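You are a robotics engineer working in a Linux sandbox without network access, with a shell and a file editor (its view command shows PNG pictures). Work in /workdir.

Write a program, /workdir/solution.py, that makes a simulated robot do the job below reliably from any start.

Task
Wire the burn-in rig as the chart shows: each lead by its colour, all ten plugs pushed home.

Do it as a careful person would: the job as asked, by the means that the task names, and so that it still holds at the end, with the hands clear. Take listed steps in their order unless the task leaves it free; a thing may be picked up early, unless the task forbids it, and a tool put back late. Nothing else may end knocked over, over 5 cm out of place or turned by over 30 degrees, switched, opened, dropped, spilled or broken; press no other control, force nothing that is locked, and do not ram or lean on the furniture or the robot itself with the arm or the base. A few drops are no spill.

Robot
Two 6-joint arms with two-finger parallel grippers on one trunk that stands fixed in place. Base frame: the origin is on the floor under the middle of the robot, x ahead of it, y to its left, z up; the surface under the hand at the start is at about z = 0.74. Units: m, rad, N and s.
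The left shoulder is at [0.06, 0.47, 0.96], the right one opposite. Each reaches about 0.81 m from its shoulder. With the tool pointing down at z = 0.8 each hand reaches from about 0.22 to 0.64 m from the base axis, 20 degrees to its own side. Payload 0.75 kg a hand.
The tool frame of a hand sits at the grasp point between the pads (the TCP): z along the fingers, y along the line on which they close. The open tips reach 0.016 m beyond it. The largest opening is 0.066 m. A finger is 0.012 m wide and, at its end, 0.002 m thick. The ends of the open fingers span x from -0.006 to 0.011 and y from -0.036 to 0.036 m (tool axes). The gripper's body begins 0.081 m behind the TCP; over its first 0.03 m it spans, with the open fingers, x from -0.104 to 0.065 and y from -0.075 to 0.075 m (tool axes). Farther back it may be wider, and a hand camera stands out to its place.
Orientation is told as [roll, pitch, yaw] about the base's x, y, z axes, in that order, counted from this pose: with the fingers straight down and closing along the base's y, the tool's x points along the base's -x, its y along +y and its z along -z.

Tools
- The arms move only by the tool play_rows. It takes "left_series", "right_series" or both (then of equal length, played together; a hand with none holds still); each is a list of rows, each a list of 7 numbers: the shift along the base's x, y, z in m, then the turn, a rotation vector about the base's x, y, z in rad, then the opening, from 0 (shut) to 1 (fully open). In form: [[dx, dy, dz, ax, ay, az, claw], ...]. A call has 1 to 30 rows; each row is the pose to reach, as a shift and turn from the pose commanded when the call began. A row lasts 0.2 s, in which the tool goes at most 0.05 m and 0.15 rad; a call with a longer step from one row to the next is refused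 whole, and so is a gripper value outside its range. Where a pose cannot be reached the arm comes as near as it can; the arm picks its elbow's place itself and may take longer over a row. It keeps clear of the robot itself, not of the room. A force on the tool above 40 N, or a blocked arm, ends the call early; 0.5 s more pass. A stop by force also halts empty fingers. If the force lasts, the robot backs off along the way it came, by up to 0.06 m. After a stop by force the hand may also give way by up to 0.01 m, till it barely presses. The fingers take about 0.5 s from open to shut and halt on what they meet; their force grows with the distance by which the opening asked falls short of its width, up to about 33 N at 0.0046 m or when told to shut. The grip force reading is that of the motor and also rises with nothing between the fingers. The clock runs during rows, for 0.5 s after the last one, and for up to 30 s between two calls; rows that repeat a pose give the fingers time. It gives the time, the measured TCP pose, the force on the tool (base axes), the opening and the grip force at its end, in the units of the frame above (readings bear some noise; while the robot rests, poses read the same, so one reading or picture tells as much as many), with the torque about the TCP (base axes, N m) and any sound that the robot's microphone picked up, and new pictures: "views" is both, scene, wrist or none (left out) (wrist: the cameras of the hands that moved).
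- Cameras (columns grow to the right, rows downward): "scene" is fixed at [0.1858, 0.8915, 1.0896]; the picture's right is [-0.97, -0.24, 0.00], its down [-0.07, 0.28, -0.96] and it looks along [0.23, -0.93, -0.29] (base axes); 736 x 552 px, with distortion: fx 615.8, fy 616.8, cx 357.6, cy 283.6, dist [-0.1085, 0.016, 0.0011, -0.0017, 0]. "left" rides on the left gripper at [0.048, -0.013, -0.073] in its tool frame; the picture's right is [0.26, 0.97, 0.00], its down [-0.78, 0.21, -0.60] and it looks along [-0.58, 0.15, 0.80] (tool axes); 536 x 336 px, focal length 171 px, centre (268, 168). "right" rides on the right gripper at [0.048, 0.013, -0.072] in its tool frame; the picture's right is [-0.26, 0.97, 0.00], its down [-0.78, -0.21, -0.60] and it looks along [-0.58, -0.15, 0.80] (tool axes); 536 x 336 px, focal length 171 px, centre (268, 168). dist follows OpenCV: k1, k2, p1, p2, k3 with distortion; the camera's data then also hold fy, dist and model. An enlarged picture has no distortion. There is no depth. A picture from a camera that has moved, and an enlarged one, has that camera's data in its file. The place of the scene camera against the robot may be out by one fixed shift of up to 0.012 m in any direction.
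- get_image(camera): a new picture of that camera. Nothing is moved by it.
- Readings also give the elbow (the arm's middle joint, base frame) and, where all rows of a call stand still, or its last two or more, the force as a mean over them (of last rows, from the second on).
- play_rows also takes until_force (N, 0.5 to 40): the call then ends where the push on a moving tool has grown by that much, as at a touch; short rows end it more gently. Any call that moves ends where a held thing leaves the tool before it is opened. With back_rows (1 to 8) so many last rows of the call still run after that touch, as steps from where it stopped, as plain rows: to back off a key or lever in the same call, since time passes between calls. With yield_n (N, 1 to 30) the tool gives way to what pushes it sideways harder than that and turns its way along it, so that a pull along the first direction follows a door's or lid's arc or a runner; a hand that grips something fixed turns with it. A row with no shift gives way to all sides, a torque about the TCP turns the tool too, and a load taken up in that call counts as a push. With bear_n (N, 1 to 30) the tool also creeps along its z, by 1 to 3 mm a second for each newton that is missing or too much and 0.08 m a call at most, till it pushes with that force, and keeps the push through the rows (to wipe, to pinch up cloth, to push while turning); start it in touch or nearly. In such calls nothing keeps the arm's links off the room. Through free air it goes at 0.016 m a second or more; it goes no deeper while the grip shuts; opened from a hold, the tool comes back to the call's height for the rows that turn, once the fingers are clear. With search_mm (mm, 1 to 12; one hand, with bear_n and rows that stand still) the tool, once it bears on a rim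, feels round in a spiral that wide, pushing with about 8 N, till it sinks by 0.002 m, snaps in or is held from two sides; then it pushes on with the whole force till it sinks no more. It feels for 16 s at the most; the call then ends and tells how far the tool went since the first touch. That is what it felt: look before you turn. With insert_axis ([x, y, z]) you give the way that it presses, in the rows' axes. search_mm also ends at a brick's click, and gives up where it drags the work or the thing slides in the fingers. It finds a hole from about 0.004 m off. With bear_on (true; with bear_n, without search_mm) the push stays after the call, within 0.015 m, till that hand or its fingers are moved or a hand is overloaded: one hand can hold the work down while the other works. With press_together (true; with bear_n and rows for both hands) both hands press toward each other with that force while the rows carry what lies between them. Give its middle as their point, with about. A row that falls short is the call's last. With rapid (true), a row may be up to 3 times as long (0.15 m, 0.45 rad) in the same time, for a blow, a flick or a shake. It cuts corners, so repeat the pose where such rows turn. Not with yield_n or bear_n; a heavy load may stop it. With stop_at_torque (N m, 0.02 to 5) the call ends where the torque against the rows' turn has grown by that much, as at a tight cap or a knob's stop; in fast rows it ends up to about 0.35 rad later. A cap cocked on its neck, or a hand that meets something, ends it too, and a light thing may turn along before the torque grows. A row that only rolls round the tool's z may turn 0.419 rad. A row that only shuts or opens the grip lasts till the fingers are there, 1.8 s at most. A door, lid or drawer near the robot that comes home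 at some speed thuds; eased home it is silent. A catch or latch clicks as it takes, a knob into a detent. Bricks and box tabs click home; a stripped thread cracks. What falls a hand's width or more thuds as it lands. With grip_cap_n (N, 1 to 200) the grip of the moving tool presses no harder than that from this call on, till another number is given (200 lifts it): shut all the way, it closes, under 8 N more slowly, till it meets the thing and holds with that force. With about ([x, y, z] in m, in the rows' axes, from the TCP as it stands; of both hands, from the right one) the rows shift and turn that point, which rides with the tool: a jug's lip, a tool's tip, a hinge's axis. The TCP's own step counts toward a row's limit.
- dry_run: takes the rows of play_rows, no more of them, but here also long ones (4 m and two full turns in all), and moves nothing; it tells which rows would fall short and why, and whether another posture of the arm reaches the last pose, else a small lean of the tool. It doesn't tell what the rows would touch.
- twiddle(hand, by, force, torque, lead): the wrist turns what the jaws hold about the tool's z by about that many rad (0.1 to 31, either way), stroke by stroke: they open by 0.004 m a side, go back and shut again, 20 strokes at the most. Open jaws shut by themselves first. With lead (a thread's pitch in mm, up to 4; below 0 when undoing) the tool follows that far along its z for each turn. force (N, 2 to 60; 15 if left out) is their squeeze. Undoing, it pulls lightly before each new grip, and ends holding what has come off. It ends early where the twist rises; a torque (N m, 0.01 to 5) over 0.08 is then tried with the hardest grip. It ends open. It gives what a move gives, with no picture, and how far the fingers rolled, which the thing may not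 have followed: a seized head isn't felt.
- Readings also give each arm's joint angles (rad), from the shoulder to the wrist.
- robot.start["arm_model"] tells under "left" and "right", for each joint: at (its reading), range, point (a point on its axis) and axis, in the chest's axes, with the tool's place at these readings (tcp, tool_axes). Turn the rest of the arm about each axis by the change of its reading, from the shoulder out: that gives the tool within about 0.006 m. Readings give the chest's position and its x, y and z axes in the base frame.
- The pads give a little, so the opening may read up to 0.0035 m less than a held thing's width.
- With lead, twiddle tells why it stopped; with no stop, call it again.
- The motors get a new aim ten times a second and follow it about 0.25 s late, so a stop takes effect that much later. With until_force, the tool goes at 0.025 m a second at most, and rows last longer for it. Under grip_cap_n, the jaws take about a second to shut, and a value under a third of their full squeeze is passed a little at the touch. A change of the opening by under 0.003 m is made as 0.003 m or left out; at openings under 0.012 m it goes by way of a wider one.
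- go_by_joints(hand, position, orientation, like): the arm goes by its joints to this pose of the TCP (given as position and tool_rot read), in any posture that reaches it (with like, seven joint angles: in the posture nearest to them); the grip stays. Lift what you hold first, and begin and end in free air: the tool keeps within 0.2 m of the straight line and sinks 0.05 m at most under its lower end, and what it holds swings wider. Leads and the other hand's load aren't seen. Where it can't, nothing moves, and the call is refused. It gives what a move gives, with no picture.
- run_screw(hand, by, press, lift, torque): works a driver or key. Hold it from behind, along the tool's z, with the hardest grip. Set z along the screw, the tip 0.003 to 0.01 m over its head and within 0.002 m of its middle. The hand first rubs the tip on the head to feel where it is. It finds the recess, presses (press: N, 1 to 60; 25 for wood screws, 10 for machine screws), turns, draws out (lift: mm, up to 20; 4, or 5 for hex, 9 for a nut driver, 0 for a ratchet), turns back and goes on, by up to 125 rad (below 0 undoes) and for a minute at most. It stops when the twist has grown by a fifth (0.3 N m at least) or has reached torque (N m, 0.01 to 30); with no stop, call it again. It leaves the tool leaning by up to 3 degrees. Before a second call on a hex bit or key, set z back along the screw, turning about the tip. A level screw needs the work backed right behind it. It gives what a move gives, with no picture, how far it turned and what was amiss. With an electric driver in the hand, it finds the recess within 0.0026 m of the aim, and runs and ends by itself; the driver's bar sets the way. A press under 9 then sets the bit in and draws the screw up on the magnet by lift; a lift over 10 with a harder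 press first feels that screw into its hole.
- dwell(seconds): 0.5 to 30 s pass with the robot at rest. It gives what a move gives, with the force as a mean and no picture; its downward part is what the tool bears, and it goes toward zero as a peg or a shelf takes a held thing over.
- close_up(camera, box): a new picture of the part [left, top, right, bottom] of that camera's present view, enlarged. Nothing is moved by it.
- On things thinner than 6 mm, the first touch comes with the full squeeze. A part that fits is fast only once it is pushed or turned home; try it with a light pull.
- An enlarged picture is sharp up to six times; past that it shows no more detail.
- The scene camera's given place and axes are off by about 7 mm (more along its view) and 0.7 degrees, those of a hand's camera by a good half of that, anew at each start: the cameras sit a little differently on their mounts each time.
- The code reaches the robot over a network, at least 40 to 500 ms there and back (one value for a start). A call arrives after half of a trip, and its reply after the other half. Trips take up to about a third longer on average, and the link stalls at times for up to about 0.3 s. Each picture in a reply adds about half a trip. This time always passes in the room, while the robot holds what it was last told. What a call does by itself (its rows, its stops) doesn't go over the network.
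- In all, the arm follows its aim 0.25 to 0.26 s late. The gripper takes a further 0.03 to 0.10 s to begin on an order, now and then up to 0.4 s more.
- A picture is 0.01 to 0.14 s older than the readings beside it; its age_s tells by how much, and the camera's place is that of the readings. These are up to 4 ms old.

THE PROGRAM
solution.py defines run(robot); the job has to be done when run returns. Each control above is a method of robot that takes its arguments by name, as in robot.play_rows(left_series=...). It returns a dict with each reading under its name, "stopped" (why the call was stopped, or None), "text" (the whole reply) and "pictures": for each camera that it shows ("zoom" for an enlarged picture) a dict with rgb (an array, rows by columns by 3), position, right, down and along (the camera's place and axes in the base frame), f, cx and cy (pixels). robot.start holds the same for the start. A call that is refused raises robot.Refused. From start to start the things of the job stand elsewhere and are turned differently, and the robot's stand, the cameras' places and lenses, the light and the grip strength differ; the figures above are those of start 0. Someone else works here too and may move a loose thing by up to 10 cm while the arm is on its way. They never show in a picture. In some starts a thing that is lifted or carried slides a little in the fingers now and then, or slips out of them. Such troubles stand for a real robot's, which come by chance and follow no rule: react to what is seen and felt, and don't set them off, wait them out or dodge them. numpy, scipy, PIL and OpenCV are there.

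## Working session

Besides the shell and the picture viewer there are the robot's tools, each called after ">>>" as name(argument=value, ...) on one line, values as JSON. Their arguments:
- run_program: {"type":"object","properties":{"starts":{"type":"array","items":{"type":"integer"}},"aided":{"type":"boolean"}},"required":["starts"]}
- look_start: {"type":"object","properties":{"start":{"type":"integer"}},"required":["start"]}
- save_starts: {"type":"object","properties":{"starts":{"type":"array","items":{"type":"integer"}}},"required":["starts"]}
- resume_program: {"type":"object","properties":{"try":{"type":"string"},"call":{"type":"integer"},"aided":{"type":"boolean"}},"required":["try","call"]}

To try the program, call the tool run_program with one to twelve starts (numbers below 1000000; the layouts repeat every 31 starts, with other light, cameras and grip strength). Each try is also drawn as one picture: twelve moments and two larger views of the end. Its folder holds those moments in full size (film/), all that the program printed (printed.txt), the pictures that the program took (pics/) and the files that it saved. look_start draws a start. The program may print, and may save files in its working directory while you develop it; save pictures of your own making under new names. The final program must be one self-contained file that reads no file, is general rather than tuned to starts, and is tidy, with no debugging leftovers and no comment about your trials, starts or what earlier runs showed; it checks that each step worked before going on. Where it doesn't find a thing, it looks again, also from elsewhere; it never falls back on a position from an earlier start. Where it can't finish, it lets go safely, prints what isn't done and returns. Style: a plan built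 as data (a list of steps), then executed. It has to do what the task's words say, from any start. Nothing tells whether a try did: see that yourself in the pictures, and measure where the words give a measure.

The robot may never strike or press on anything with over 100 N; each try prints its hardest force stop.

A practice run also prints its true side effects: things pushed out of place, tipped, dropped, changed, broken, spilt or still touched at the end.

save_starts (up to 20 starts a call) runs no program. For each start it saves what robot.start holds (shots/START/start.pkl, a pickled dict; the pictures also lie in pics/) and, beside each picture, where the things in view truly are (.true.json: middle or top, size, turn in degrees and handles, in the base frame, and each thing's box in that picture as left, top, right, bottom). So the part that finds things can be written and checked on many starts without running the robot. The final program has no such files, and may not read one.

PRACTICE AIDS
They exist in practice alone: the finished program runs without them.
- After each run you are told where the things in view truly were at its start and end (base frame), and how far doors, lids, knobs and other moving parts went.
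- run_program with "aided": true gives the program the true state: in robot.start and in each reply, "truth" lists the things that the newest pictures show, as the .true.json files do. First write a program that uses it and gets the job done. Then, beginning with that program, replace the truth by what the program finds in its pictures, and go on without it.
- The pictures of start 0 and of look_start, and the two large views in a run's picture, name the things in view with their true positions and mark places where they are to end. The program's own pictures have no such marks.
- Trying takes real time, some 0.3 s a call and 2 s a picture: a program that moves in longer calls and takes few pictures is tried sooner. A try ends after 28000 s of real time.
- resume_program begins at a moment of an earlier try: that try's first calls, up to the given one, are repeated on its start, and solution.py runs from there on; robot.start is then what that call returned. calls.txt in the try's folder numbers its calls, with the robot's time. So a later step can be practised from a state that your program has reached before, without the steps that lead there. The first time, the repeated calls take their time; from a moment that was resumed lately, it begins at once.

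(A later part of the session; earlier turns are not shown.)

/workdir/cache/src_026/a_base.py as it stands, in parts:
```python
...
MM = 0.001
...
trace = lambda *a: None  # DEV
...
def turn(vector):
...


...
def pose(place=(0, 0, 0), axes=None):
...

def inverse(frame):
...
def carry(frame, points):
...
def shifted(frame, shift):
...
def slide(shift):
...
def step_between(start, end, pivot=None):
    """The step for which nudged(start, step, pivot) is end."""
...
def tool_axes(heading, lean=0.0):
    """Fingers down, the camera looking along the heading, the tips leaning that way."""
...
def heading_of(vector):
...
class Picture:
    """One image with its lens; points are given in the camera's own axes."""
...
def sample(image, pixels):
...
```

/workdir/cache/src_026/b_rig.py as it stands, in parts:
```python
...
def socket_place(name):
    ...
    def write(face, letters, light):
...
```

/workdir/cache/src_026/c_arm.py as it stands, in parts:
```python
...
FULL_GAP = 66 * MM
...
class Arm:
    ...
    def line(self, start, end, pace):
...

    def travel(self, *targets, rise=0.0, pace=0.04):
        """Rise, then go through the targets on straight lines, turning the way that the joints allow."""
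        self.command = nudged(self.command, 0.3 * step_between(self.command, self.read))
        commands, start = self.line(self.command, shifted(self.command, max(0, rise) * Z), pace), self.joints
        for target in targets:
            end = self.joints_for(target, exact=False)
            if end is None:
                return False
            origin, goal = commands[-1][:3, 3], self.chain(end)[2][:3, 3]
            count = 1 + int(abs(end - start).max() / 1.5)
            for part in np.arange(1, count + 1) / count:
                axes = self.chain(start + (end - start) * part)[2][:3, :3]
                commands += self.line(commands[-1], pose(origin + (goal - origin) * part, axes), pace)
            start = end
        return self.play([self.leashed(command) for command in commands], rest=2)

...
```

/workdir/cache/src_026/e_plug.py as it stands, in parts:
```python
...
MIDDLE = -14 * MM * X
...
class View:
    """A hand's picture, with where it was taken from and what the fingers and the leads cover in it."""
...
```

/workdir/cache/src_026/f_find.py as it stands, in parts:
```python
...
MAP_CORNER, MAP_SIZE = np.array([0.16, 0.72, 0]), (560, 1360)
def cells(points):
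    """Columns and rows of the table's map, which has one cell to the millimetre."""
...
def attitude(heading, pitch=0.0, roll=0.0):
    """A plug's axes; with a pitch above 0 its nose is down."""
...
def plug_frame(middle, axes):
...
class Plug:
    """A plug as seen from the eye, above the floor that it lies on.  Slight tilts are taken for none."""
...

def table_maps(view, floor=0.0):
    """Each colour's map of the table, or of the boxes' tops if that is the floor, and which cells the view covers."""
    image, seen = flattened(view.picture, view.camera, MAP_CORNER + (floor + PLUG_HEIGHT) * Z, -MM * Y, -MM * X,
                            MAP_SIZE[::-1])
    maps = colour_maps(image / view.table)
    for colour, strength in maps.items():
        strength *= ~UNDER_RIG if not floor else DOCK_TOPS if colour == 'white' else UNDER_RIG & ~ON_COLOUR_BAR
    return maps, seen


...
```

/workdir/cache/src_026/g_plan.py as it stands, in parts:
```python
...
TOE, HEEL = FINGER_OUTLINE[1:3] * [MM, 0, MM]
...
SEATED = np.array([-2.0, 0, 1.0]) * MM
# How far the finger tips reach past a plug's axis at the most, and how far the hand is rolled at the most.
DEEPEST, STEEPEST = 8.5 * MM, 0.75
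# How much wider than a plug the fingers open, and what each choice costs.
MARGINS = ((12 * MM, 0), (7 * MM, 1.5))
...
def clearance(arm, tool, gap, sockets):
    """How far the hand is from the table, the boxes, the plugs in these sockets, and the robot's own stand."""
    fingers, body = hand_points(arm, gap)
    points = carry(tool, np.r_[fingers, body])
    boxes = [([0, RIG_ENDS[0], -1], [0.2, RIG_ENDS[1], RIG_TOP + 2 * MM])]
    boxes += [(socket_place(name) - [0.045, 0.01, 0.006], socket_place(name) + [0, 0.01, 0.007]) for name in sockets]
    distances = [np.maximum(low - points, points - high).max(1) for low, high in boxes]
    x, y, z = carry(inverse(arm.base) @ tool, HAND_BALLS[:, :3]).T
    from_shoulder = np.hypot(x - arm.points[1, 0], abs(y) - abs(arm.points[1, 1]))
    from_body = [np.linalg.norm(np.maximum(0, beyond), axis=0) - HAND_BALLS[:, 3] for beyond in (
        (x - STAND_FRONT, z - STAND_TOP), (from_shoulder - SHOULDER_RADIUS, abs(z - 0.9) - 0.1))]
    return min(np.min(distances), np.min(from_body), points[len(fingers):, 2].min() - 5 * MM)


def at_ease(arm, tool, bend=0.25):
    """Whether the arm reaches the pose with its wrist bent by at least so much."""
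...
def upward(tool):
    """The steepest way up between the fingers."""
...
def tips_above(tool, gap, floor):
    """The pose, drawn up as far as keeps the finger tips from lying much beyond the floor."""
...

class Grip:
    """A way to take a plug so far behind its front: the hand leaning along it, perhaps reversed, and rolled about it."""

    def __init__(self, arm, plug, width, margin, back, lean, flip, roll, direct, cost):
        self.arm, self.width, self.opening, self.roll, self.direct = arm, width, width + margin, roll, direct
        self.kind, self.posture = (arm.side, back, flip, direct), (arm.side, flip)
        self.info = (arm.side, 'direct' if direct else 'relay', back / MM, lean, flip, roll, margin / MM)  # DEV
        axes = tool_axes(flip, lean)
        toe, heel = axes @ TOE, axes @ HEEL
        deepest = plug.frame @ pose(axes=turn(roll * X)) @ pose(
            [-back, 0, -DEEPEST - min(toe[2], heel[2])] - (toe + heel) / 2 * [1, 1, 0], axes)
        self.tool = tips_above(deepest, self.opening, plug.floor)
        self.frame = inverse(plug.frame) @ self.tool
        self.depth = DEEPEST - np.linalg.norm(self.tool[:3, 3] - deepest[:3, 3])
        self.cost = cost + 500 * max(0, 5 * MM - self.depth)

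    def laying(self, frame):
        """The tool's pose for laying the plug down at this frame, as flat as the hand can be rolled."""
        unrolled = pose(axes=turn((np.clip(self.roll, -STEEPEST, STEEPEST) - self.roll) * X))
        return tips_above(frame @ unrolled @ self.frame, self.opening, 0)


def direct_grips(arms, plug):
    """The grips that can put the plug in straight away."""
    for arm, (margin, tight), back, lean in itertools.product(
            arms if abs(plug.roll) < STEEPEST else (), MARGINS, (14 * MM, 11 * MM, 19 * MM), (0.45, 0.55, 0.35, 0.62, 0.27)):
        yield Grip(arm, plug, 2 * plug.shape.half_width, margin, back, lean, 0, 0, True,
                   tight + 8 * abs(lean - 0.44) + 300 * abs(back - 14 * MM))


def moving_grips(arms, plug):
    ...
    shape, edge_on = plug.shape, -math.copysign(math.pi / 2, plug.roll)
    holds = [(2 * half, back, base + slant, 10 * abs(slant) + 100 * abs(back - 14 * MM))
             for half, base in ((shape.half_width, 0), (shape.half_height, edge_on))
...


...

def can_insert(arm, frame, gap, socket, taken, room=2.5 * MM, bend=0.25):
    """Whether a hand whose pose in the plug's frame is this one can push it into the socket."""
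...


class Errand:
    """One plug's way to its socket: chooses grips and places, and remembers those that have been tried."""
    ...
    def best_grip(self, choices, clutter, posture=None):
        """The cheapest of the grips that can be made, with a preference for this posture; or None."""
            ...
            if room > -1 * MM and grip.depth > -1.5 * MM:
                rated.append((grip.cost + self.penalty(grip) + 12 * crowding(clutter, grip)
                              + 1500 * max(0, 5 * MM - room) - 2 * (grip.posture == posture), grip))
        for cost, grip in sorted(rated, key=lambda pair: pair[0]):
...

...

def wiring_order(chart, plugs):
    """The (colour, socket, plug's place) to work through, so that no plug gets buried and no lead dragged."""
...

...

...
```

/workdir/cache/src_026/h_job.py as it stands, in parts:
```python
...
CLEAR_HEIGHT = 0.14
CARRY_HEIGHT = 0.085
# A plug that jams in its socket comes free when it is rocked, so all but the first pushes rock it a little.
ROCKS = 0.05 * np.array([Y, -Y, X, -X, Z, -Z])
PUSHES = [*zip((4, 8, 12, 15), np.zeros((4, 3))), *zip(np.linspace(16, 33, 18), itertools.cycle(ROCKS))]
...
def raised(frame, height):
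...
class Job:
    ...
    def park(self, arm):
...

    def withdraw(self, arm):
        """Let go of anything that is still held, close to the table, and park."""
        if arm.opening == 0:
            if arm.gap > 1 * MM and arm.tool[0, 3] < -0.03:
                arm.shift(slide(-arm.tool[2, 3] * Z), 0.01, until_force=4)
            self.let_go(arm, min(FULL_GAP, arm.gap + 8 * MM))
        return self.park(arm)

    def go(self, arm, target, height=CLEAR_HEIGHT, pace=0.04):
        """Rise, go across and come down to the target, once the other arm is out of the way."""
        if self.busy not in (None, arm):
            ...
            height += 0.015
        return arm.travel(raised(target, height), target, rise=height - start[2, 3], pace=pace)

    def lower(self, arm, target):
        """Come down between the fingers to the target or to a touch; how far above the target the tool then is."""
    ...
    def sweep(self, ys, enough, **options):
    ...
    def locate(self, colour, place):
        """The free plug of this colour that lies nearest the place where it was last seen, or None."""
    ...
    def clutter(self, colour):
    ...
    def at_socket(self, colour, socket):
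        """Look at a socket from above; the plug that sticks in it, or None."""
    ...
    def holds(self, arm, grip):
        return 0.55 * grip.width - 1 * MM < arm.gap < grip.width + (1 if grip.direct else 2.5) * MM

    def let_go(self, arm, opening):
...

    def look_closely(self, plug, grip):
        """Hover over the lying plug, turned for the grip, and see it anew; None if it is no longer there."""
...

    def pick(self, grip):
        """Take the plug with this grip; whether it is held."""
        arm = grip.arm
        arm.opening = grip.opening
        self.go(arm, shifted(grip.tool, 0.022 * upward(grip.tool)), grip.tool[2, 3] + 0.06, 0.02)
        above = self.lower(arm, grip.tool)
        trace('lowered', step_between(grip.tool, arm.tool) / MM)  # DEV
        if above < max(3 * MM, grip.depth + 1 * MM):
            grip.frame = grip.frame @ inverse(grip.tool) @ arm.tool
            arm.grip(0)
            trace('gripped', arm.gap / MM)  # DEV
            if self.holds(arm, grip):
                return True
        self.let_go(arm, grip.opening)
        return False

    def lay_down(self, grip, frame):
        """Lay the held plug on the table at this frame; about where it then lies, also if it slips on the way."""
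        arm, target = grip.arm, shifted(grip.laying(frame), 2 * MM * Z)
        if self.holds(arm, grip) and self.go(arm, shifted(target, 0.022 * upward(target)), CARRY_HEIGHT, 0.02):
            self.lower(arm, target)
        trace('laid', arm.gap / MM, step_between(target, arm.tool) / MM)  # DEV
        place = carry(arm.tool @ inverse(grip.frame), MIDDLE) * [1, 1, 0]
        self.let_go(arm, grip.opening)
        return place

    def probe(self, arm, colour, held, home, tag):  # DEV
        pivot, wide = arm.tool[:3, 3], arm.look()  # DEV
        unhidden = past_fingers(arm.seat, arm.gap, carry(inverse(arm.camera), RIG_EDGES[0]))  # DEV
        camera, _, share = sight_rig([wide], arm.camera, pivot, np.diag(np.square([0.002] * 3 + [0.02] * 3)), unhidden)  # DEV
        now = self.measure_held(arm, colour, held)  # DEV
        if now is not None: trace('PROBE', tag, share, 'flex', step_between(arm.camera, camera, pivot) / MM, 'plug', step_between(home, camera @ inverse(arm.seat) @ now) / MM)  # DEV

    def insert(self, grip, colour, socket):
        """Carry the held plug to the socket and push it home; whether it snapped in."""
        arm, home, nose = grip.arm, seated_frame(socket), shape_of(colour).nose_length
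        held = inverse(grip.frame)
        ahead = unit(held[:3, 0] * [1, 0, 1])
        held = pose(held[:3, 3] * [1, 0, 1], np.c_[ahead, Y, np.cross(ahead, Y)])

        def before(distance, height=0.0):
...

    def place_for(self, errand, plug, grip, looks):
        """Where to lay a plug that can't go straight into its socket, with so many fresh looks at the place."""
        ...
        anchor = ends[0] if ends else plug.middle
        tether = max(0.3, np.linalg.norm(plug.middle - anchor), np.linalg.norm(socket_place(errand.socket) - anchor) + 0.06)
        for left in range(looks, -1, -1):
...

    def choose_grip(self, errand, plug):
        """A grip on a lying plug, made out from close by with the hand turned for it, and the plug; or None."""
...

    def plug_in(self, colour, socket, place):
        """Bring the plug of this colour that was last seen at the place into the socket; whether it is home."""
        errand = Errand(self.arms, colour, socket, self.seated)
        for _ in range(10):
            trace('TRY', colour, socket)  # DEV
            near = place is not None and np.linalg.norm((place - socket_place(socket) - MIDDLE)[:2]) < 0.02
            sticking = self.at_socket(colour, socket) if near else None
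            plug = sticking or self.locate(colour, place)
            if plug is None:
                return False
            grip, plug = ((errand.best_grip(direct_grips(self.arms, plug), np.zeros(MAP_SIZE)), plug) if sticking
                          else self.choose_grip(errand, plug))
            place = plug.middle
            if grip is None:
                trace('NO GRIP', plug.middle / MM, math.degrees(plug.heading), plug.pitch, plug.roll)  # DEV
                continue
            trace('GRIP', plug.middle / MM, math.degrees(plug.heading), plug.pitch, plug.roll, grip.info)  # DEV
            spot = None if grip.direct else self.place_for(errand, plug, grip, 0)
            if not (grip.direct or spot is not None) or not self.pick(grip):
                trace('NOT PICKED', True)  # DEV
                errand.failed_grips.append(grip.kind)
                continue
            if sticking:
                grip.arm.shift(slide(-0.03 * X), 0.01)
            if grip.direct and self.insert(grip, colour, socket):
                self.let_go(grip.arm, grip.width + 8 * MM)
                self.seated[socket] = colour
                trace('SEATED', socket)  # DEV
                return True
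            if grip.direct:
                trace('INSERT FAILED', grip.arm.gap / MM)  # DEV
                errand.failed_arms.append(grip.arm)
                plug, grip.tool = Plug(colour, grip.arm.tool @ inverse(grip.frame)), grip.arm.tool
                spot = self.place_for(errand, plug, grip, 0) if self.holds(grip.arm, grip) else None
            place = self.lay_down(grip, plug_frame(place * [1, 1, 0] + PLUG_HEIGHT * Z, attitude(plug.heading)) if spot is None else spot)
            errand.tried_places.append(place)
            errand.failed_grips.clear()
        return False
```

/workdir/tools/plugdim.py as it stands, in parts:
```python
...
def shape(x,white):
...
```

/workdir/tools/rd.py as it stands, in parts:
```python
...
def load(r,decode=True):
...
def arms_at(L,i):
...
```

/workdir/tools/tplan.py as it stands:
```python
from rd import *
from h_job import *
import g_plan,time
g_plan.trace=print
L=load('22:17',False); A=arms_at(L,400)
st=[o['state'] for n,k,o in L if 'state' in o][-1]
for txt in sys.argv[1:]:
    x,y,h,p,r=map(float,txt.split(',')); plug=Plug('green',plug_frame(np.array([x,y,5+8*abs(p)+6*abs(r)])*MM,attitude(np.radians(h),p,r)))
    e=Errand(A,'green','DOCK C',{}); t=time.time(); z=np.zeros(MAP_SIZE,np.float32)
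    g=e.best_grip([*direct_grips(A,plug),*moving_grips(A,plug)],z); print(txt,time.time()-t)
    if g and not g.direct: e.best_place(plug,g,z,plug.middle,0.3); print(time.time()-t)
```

View /workdir/v/t.png

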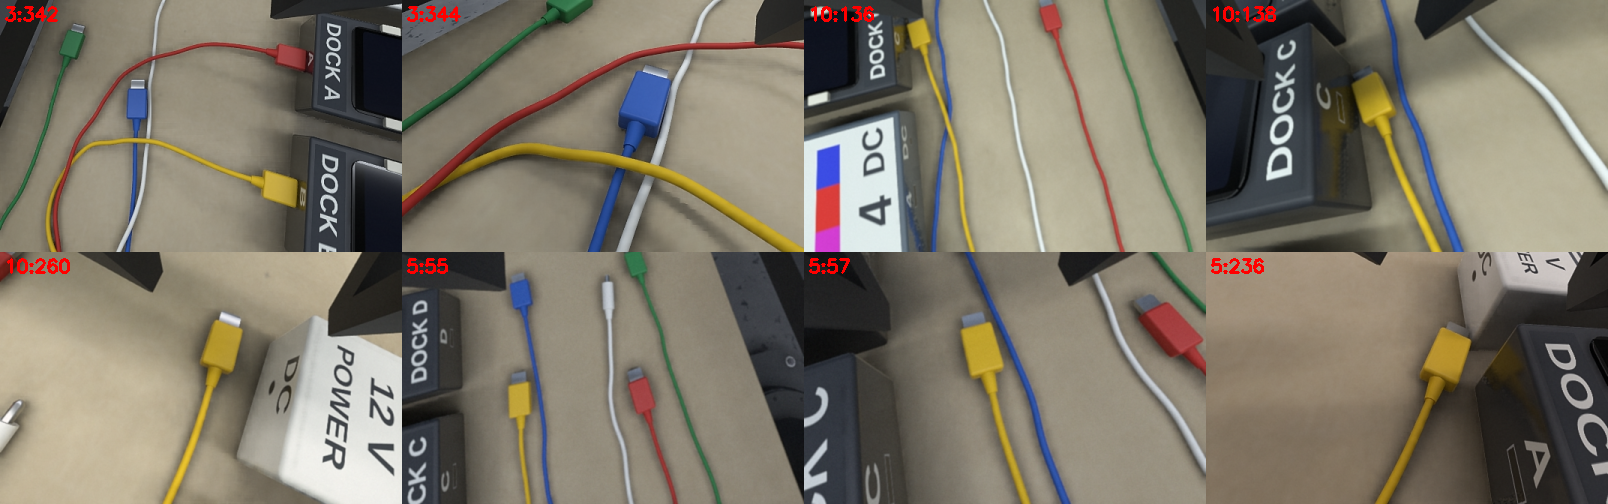

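```bash
cd /workdir && python - <<'EOF'
def edit(p,*pairs):
    t=open(p).read()
    for a,b in pairs:
        if isinstance(a,tuple):
            i=t.index(a[0]); j=t.index(a[1],i) if a[1] else len(t); t=t[:i]+b+t[j:]
        else:
            assert t.count(a)==1,(a,t.count(a)); t=t.replace(a,b)
    open(p,'w').write(t)
open('tools/ed.py','w').write('''def edit(p,*pairs):
    p='/workdir/src/'+p; t=open(p).read()
    for a,b in pairs:
        if isinstance(a,tuple):
            i=t.index(a[0]); j=t.index(a[1],i) if a[1] else len(t); t=t[:i]+b+t[j:]
        else:
            assert t.count(a)==1,(a,t.count(a)); t=t.replace(a,b)
    open(p,'w').write(t)
''')
edit('src/c_arm.py',
("def travel(self, *targets, rise=0.0, pace=0.04):","def travel(self, *targets, rise=0.0, pace=0.04, **options):"),
("for command in commands], rest=2)","for command in commands], rest=2, **options)"))
edit('src/f_find.py',
("def table_maps(",'''def cord_stretches(colour, strength):
    """Straight stretches of cord in a colour's map, as stand-ins for plugs whose middles they are."""
    rows, columns = np.nonzero(strength)
    points = MAP_CORNER + np.c_[-rows, -columns, np.full(len(rows), 2)] * MM
    stretches = []
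    for point in points[::15]:
        near = points[np.linalg.norm(points - point, axis=1) < 12 * MM]
        if len(near) > 40 and all(np.linalg.norm(point - other.middle) > 0.02 for other in stretches):
            spreads, ways = np.linalg.eigh(np.cov(near[:, :2].T))
            if spreads[1] > 10 * spreads[0]:
                stretches.append(Plug(colour, plug_frame(near.mean(0), attitude(heading_of(ways[:, 1])))))
    return stretches


def table_maps('''))
edit('src/g_plan.py',
("""# How far the finger tips reach past a plug's axis at the most, and how far the hand is rolled at the most.
DEEPEST, STEEPEST = 8.5 * MM, 0.75
""","""# How far the finger tips reach past a plug's axis: for a firm hold, and to stay above cords that lie beside it.
DEEP, SHALLOW = 8.5 * MM, 1.5 * MM
STEEPEST = 0.75
"""),
("np.min(from_body), points","np.min(from_body) + 2.5 * MM, points"),
(("class Grip:","    def laying"),'''class Grip:
    """A way to take a plug so far behind its front: the hand leaning along it, perhaps reversed, and rolled about it."""

    def __init__(self, arm, plug, cost, width, margin, back, lean, flip=0.0, roll=0.0, reach=DEEP, direct=False):
        self.arm, self.width, self.opening, self.roll, self.reach = arm, width, width + margin, roll, reach
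        self.direct, self.kind, self.posture = direct, (arm.side, back, flip, reach, direct), (arm.side, flip)
        self.info = (arm.side, 'direct' if direct else 'relay', back / MM, lean, flip, roll, margin / MM, reach / MM)  # DEV
        axes = tool_axes(flip, lean)
        toe, heel = axes @ TOE, axes @ HEEL
        deepest = plug.frame @ pose(axes=turn(roll * X)) @ pose(
            [-back, 0, -reach - min(toe[2], heel[2])] - (toe + heel) / 2 * [1, 1, 0], axes)
        self.tool = tips_above(deepest, self.opening, plug.floor)
        self.frame = inverse(plug.frame) @ self.tool
        self.depth = reach - np.linalg.norm(self.tool[:3, 3] - deepest[:3, 3])
        self.cost = cost + 900 * max(0, min(reach, 5 * MM) - self.depth)

'''),
("""        yield Grip(arm, plug, 2 * plug.shape.half_width, margin, back, lean, 0, 0, True,
                   tight + 8 * abs(lean - 0.44) + 300 * abs(back - 14 * MM))
""","""        yield Grip(arm, plug, tight + 8 * abs(lean - 0.44) + 300 * abs(back - 14 * MM),
                   2 * plug.shape.half_width, margin, back, lean, direct=True)
"""),
(("    holds = [(2 * half","def can_insert"),'''    holds = [(2 * half, back, base + slant, reach, 10 * abs(slant) + 100 * abs(back - 14 * MM) + 2 * (reach < DEEP))
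             for half, base in ((shape.half_width, 0), (shape.half_height, edge_on)) for reach in (DEEP, SHALLOW)
             for back in (14 * MM, 7 * MM, 21 * MM) for slant in (0, 0.11, -0.11, 0.2, -0.2)]
    holds += [(6 * MM, back, tilt - plug.roll, DEEP, 100 * back)
              for back in (39 * MM, 50 * MM) for tilt in (0, 0.25, -0.25, 0.43, -0.43, 0.55, -0.55, 0.65, -0.65, 0.74, -0.74)]
    for arm, (margin, tight), flip, lean, (width, back, roll, reach, cost) in itertools.product(
            arms, MARGINS, (0, math.pi), (0.0, 0.2, 0.4), holds):
        if abs(plug.roll + roll) < STEEPEST:
            yield Grip(arm, plug, 8 + cost + tight + flip / 4 + lean + 3 * abs(plug.roll + roll),
                       width, margin, back, lean + plug.pitch * math.cos(flip) / 2, flip, roll, reach)


def cord_grips(arms, stretches, end):
    """The grips on stretches of a cord, the cheaper the nearer they are to its end."""
    for stretch, arm, flip, lean, roll in itertools.product(stretches, arms, (0, math.pi), (0, 0.35), (0, 0.35, -0.35)):
        distance = np.linalg.norm(stretch.middle - end)
        if 0.04 < distance < 0.3:
            grip = Grip(arm, stretch, 40 * distance + lean + 4 * abs(roll), 3 * MM, 16 * MM, -MIDDLE[0], lean, flip, roll)
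            grip.kind = tuple(np.round(stretch.middle / 0.04))
            yield grip


def crowding(clutter, grip):
    """How much of other leads lies where the fingers come down and close, from 0 to 1."""
    half = grip.opening / 2 + 3 * MM
    points = np.mgrid[-3 * MM:12 * MM:MM, -half:half:MM, TOE[2]:1].reshape(3, -1).T
    return min(1.0, float(sample(clutter, cells(carry(grip.tool, points))[None]).sum()) / 30)


'''),
("12 * crowding(clutter, grip)\n","(18 if grip.reach == DEEP else 5) * crowding(clutter, grip)\n"),
("def wiring_order",'''def tugging_place(grip, end, anchor, taken):
    """Where to draw a gripped cord so that its end follows toward the middle of the table, or None."""
    held, rated = inverse(grip.frame), []
    start = carry(grip.tool @ held, MIDDLE)
    for length, way in itertools.product((0.06, 0.09, 0.12), np.radians(np.arange(0, 360, 20))):
        shift = length * attitude(way)[:, 0]
        place, tool = start + shift, shifted(grip.tool, shift)
        drawn = np.linalg.norm(place - end) - np.linalg.norm(start - end)
        stretched = np.linalg.norm(place - anchor) - np.linalg.norm(start - anchor)
        if clearance(grip.arm, tool, grip.opening, taken) > 10 * MM and at_ease(grip.arm, tool, 0.2):
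            rated.append((2 * abs(place[0] + 0.11) + 2 * max(0, stretched) - min(drawn, 0.09), tool @ held))
    return min(rated, key=lambda entry: entry[0])[1] if rated else None


def wiring_order'''))
edit('src/h_job.py',
("CARRY_HEIGHT = 0.085\n","CARRY_HEIGHT = 0.085\nSNAG_FORCE = 24\n"),
('''        """Rise, go across and come down to the target, once the other arm is out of the way."""''',
 '''        """Rise, go across and come down to the target, once the other arm is out of the way; a load stops at a snag."""'''),
("        return arm.travel(raised(target, height), target, rise=height - start[2, 3], pace=pace)",
 "        guard = {'until_force': SNAG_FORCE} if arm.opening == 0 else {}\n        return arm.travel(raised(target, height), target, rise=height - start[2, 3], pace=pace, **guard)"),
("        return 0.55 * grip.width - 1 * MM < arm.gap < grip.width + (1 if grip.direct else 2.5) * MM",
 "        return max(1 * MM, 0.7 * grip.width - 3 * MM) < arm.gap < grip.width + (1 if grip.direct else 2.5) * MM"),
(("    def pick(","    def probe"),'''    def pick(self, grip):
        """Take the plug with this grip; whether it is held.

        A rolled hand bears on the table a little, so that its lower finger stays down as it closes.
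        """
        arm, up = grip.arm, upward(grip.tool)
        arm.opening = grip.opening
        self.go(arm, shifted(grip.tool, 0.022 * up), grip.tool[2, 3] + 0.06, 0.02)
        above = self.lower(arm, grip.tool)
        trace('lowered', step_between(grip.tool, arm.tool) / MM)  # DEV
        if above < max(3 * MM, grip.depth + 2 * MM):
            sink = min((grip.opening - grip.width) / 2 * abs(grip.tool[2, 1]) / up[2], grip.reach - grip.depth + above)
            if sink > 1.5 * MM:
                arm.shift(slide(-sink * up))
                arm.grip(grip.width + 6 * MM)
            grip.frame = grip.frame @ inverse(grip.tool) @ arm.tool
            arm.grip(0)
            trace('gripped', arm.gap / MM, sink / MM, step_between(grip.tool, arm.tool) / MM)  # DEV
            if self.holds(arm, grip):
                return True
        self.let_go(arm, grip.opening)
        return False

    def lay_down(self, grip, frame, height=CARRY_HEIGHT):
        """Lay the held plug at this frame, or else back where it was; about where it then lies, also if it slips."""
        arm = grip.arm
        for target in ([] if frame is None else [grip.laying(frame)]) + [grip.tool]:
            if self.holds(arm, grip) and self.go(arm, shifted(target, 0.022 * upward(target)), height, 0.02):
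                self.lower(arm, shifted(target, 2 * MM * Z))
                break
        trace('laid', arm.gap / MM, step_between(target, arm.tool) / MM)  # DEV
        place = carry(arm.tool @ inverse(grip.frame), MIDDLE) * [1, 1, 0]
        self.set_free(arm, grip.opening)
        return place

    def tug(self, errand, end):
        """Draw a lead by its cord so that the plug near this end comes out into the open; where to look for it then."""
        colour, anchor = errand.colour, self.other_end(errand.colour, end)
        if end is not None:
            self.sweep([end[1] - math.copysign(0.13, end[1] - anchor[1]), end[1]], lambda: False)
        stretches = cord_stretches(colour, self.cords[colour])
        if end is None and stretches:
            end = max((stretch.middle for stretch in stretches), key=lambda place: np.linalg.norm(place - anchor))
        grip = errand.best_grip(cord_grips(self.arms, stretches, end), self.clutter(colour))
        frame = tugging_place(grip, end, anchor, self.seated) if grip else None
        trace('TUG', len(stretches), end, grip and (grip.tool[:3, 3] / MM, grip.info), frame is not None and frame[:3, 3] / MM)  # DEV
        if frame is not None and self.pick(grip):
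            end = (end + self.lay_down(grip, frame, 0.045)) / 2
            errand.failed_grips.clear()
        elif grip:
            errand.failed_grips += [grip.kind]
        return end

'''),
(("    def withdraw(","    def go("),'''    def withdraw(self, arm):
        if arm.opening == 0:
            self.set_free(arm, min(FULL_GAP, arm.gap + 8 * MM))
        return self.park(arm)

'''),
("    def look_closely(",'''    def set_free(self, arm, opening):
        """Let go of what is held, close to the table unless it is at a socket."""
        if arm.gap > 1 * MM and arm.tool[0, 3] < -0.035 and arm.tool[2, 3] > 0.025:
            arm.shift(slide((0.018 - arm.tool[2, 3]) * Z), 0.01, until_force=12)
        self.let_go(arm, opening)

    def look_closely('''),
(("    def place_for(","        tether = "),'''    def other_end(self, colour, place):
        """Where the lead's other plug is, for one at this place; the middle of the table if that isn't known."""
        ends = [socket_place(name) for name, seated in self.seated.items() if seated == colour]
        ends += [plug.middle for plug in self.plugs
                 if plug.colour == colour and (place is None or np.linalg.norm(plug.middle - place) > 0.03)]
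        return ends[0] if ends else np.array([-0.12, 0, 0])

    def place_for(self, errand, plug, grip, looks):
        """Where to lay a plug that can't go straight into its socket, with so many fresh looks at the place."""
        anchor = self.other_end(plug.colour, plug.middle)
'''),
(("    def plug_in(",None),'''    def plug_in(self, colour, socket, place):
        """Bring the plug of this colour that was last seen at the place into the socket; whether it is home."""
        errand = Errand(self.arms, colour, socket, self.seated)
        for _ in range(12):
            trace('TRY', colour, socket)  # DEV
            near = place is not None and np.linalg.norm((place - socket_place(socket) - MIDDLE)[:2]) < 0.02
            sticking = self.at_socket(colour, socket) if near else None
            plug, grip = sticking or self.locate(colour, place), None
            if sticking:
                grip = errand.best_grip(direct_grips(self.arms, plug), np.zeros(MAP_SIZE))
            elif plug and len(errand.failed_grips) % 4 < 3:
                grip, plug = self.choose_grip(errand, plug)
            place = plug.middle if plug else None
            if grip is None:
                trace('NO GRIP', plug and (plug.middle / MM, math.degrees(plug.heading), plug.pitch, plug.roll))  # DEV
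                place = place if sticking else self.tug(errand, place)
                continue
            trace('GRIP', plug.middle / MM, math.degrees(plug.heading), plug.pitch, plug.roll, grip.info)  # DEV
            spot = None if grip.direct else self.place_for(errand, plug, grip, 0)
            if not (grip.direct or spot is not None) or not self.pick(grip):
                trace('NOT PICKED', True)  # DEV
                errand.failed_grips.append(grip.kind)
                continue
            if sticking:
                grip.arm.shift(slide(-0.03 * X), 0.01)
            if grip.direct and self.insert(grip, colour, socket):
                self.let_go(grip.arm, grip.width + 8 * MM)
                self.seated[socket] = colour
                trace('SEATED', socket)  # DEV
                return True
            if grip.direct:
                trace('INSERT FAILED', grip.arm.gap / MM)  # DEV
                errand.failed_arms.append(grip.arm)
                spot = self.place_for(errand, plug, grip, 0) if self.holds(grip.arm, grip) else None
            place = self.lay_down(grip, spot)
            errand.tried_places.append(place)
            errand.failed_grips.clear()
        return False
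'''))
EOF
sh dev.sh; cd tools; python tplan.py -242,293,90.7,0,0 -242,-250,-90,0,0 -12,-185,-80,0,0; cat > ttug.py <<'EOF'
from rd import *
from h_job import *
import g_plan,time,types
g_plan.trace=print
L=load('26:17',False); A=arms_at(L,800); M=np.zeros(MAP_SIZE,np.float32); C=M.copy()
for i,(n,k,o) in enumerate(L):
    if i>700 and n=='close_up' and o['state']['camera'][2,3]>0.35:
        v=o['pictures']['zoom']; view=View(types.SimpleNamespace(**o['state']),Picture(dict(v,rgb=cv2.imdecode(v['rgb'],1))))
        m,seen=table_maps(view); M[seen]=m['green'][seen]>0.6; C[seen]=np.max([m[c] for c in m if c!='green'],0)[seen]>0.6
t=time.time(); S=cord_stretches('green',M); end=np.array([-255,-247,5])*MM; e=Errand(A,'green','DOCK C',{})
g=e.best_grip(cord_grips(A,S,end),C); f=tugging_place(g,end,socket_place('SOURCE 4'),{}); print(time.time()-t,len(S),g.tool[:3,3],carry(f,MIDDLE))
im=np.uint8(np.dstack([C*200,M*255,C*200]))
for s in S: cv2.line(im,*[tuple(cells(carry(s.frame,MIDDLE+d*X)).astype(int)) for d in(-.006,.006)],(0,0,255),2)
cv2.arrowedLine(im,tuple(cells(g.tool[:3,3]).astype(int)),tuple(cells(carry(f,MIDDLE)).astype(int)),(0,255,255),2); cv2.imwrite('/workdir/v/t.png',im[120:480,250:1150])
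EOF
python ttug.py
```

```text
grip ('left', 'relay', 39.0, 0.0, 0, 0.55, 12.0, 8.5) 15.674236744893182 2.639736950118688
-242,293,90.7,0,0 0.35350966453552246
place 3.995983625010771 (array([-150.,  210.,    6.]), 45.0)
1.5586693286895752
grip ('right', 'relay', 39.0, 0.0, 0, -0.65, 7.0, 8.5) 16.6212896546771 3.587455939247668
-242,-250,-90,0,0 0.3410470485687256
place 2.122855060777291 (array([-120., -195.,    6.]), 0.0)
1.1055643558502197
grip ('right', 'relay', 50.0, 0.0, 0, 0.43, 7.0, 8.5) 15.877360290691751 4.9029330103424975
-12,-185,-80,0,0 0.3837089538574219
place 2.235666907637087 (array([ -90., -180.,    6.]), 0.0)
0.6475861072540283
grip ('right', 'relay', np.float64(14.0), 0, 0, 0, 16.0, 8.5) 9.970358313818583 5.000000000000001
0.14905500411987305 13 [-0.23  0.    0.01] [-0.11  0.04  0.  ]
```

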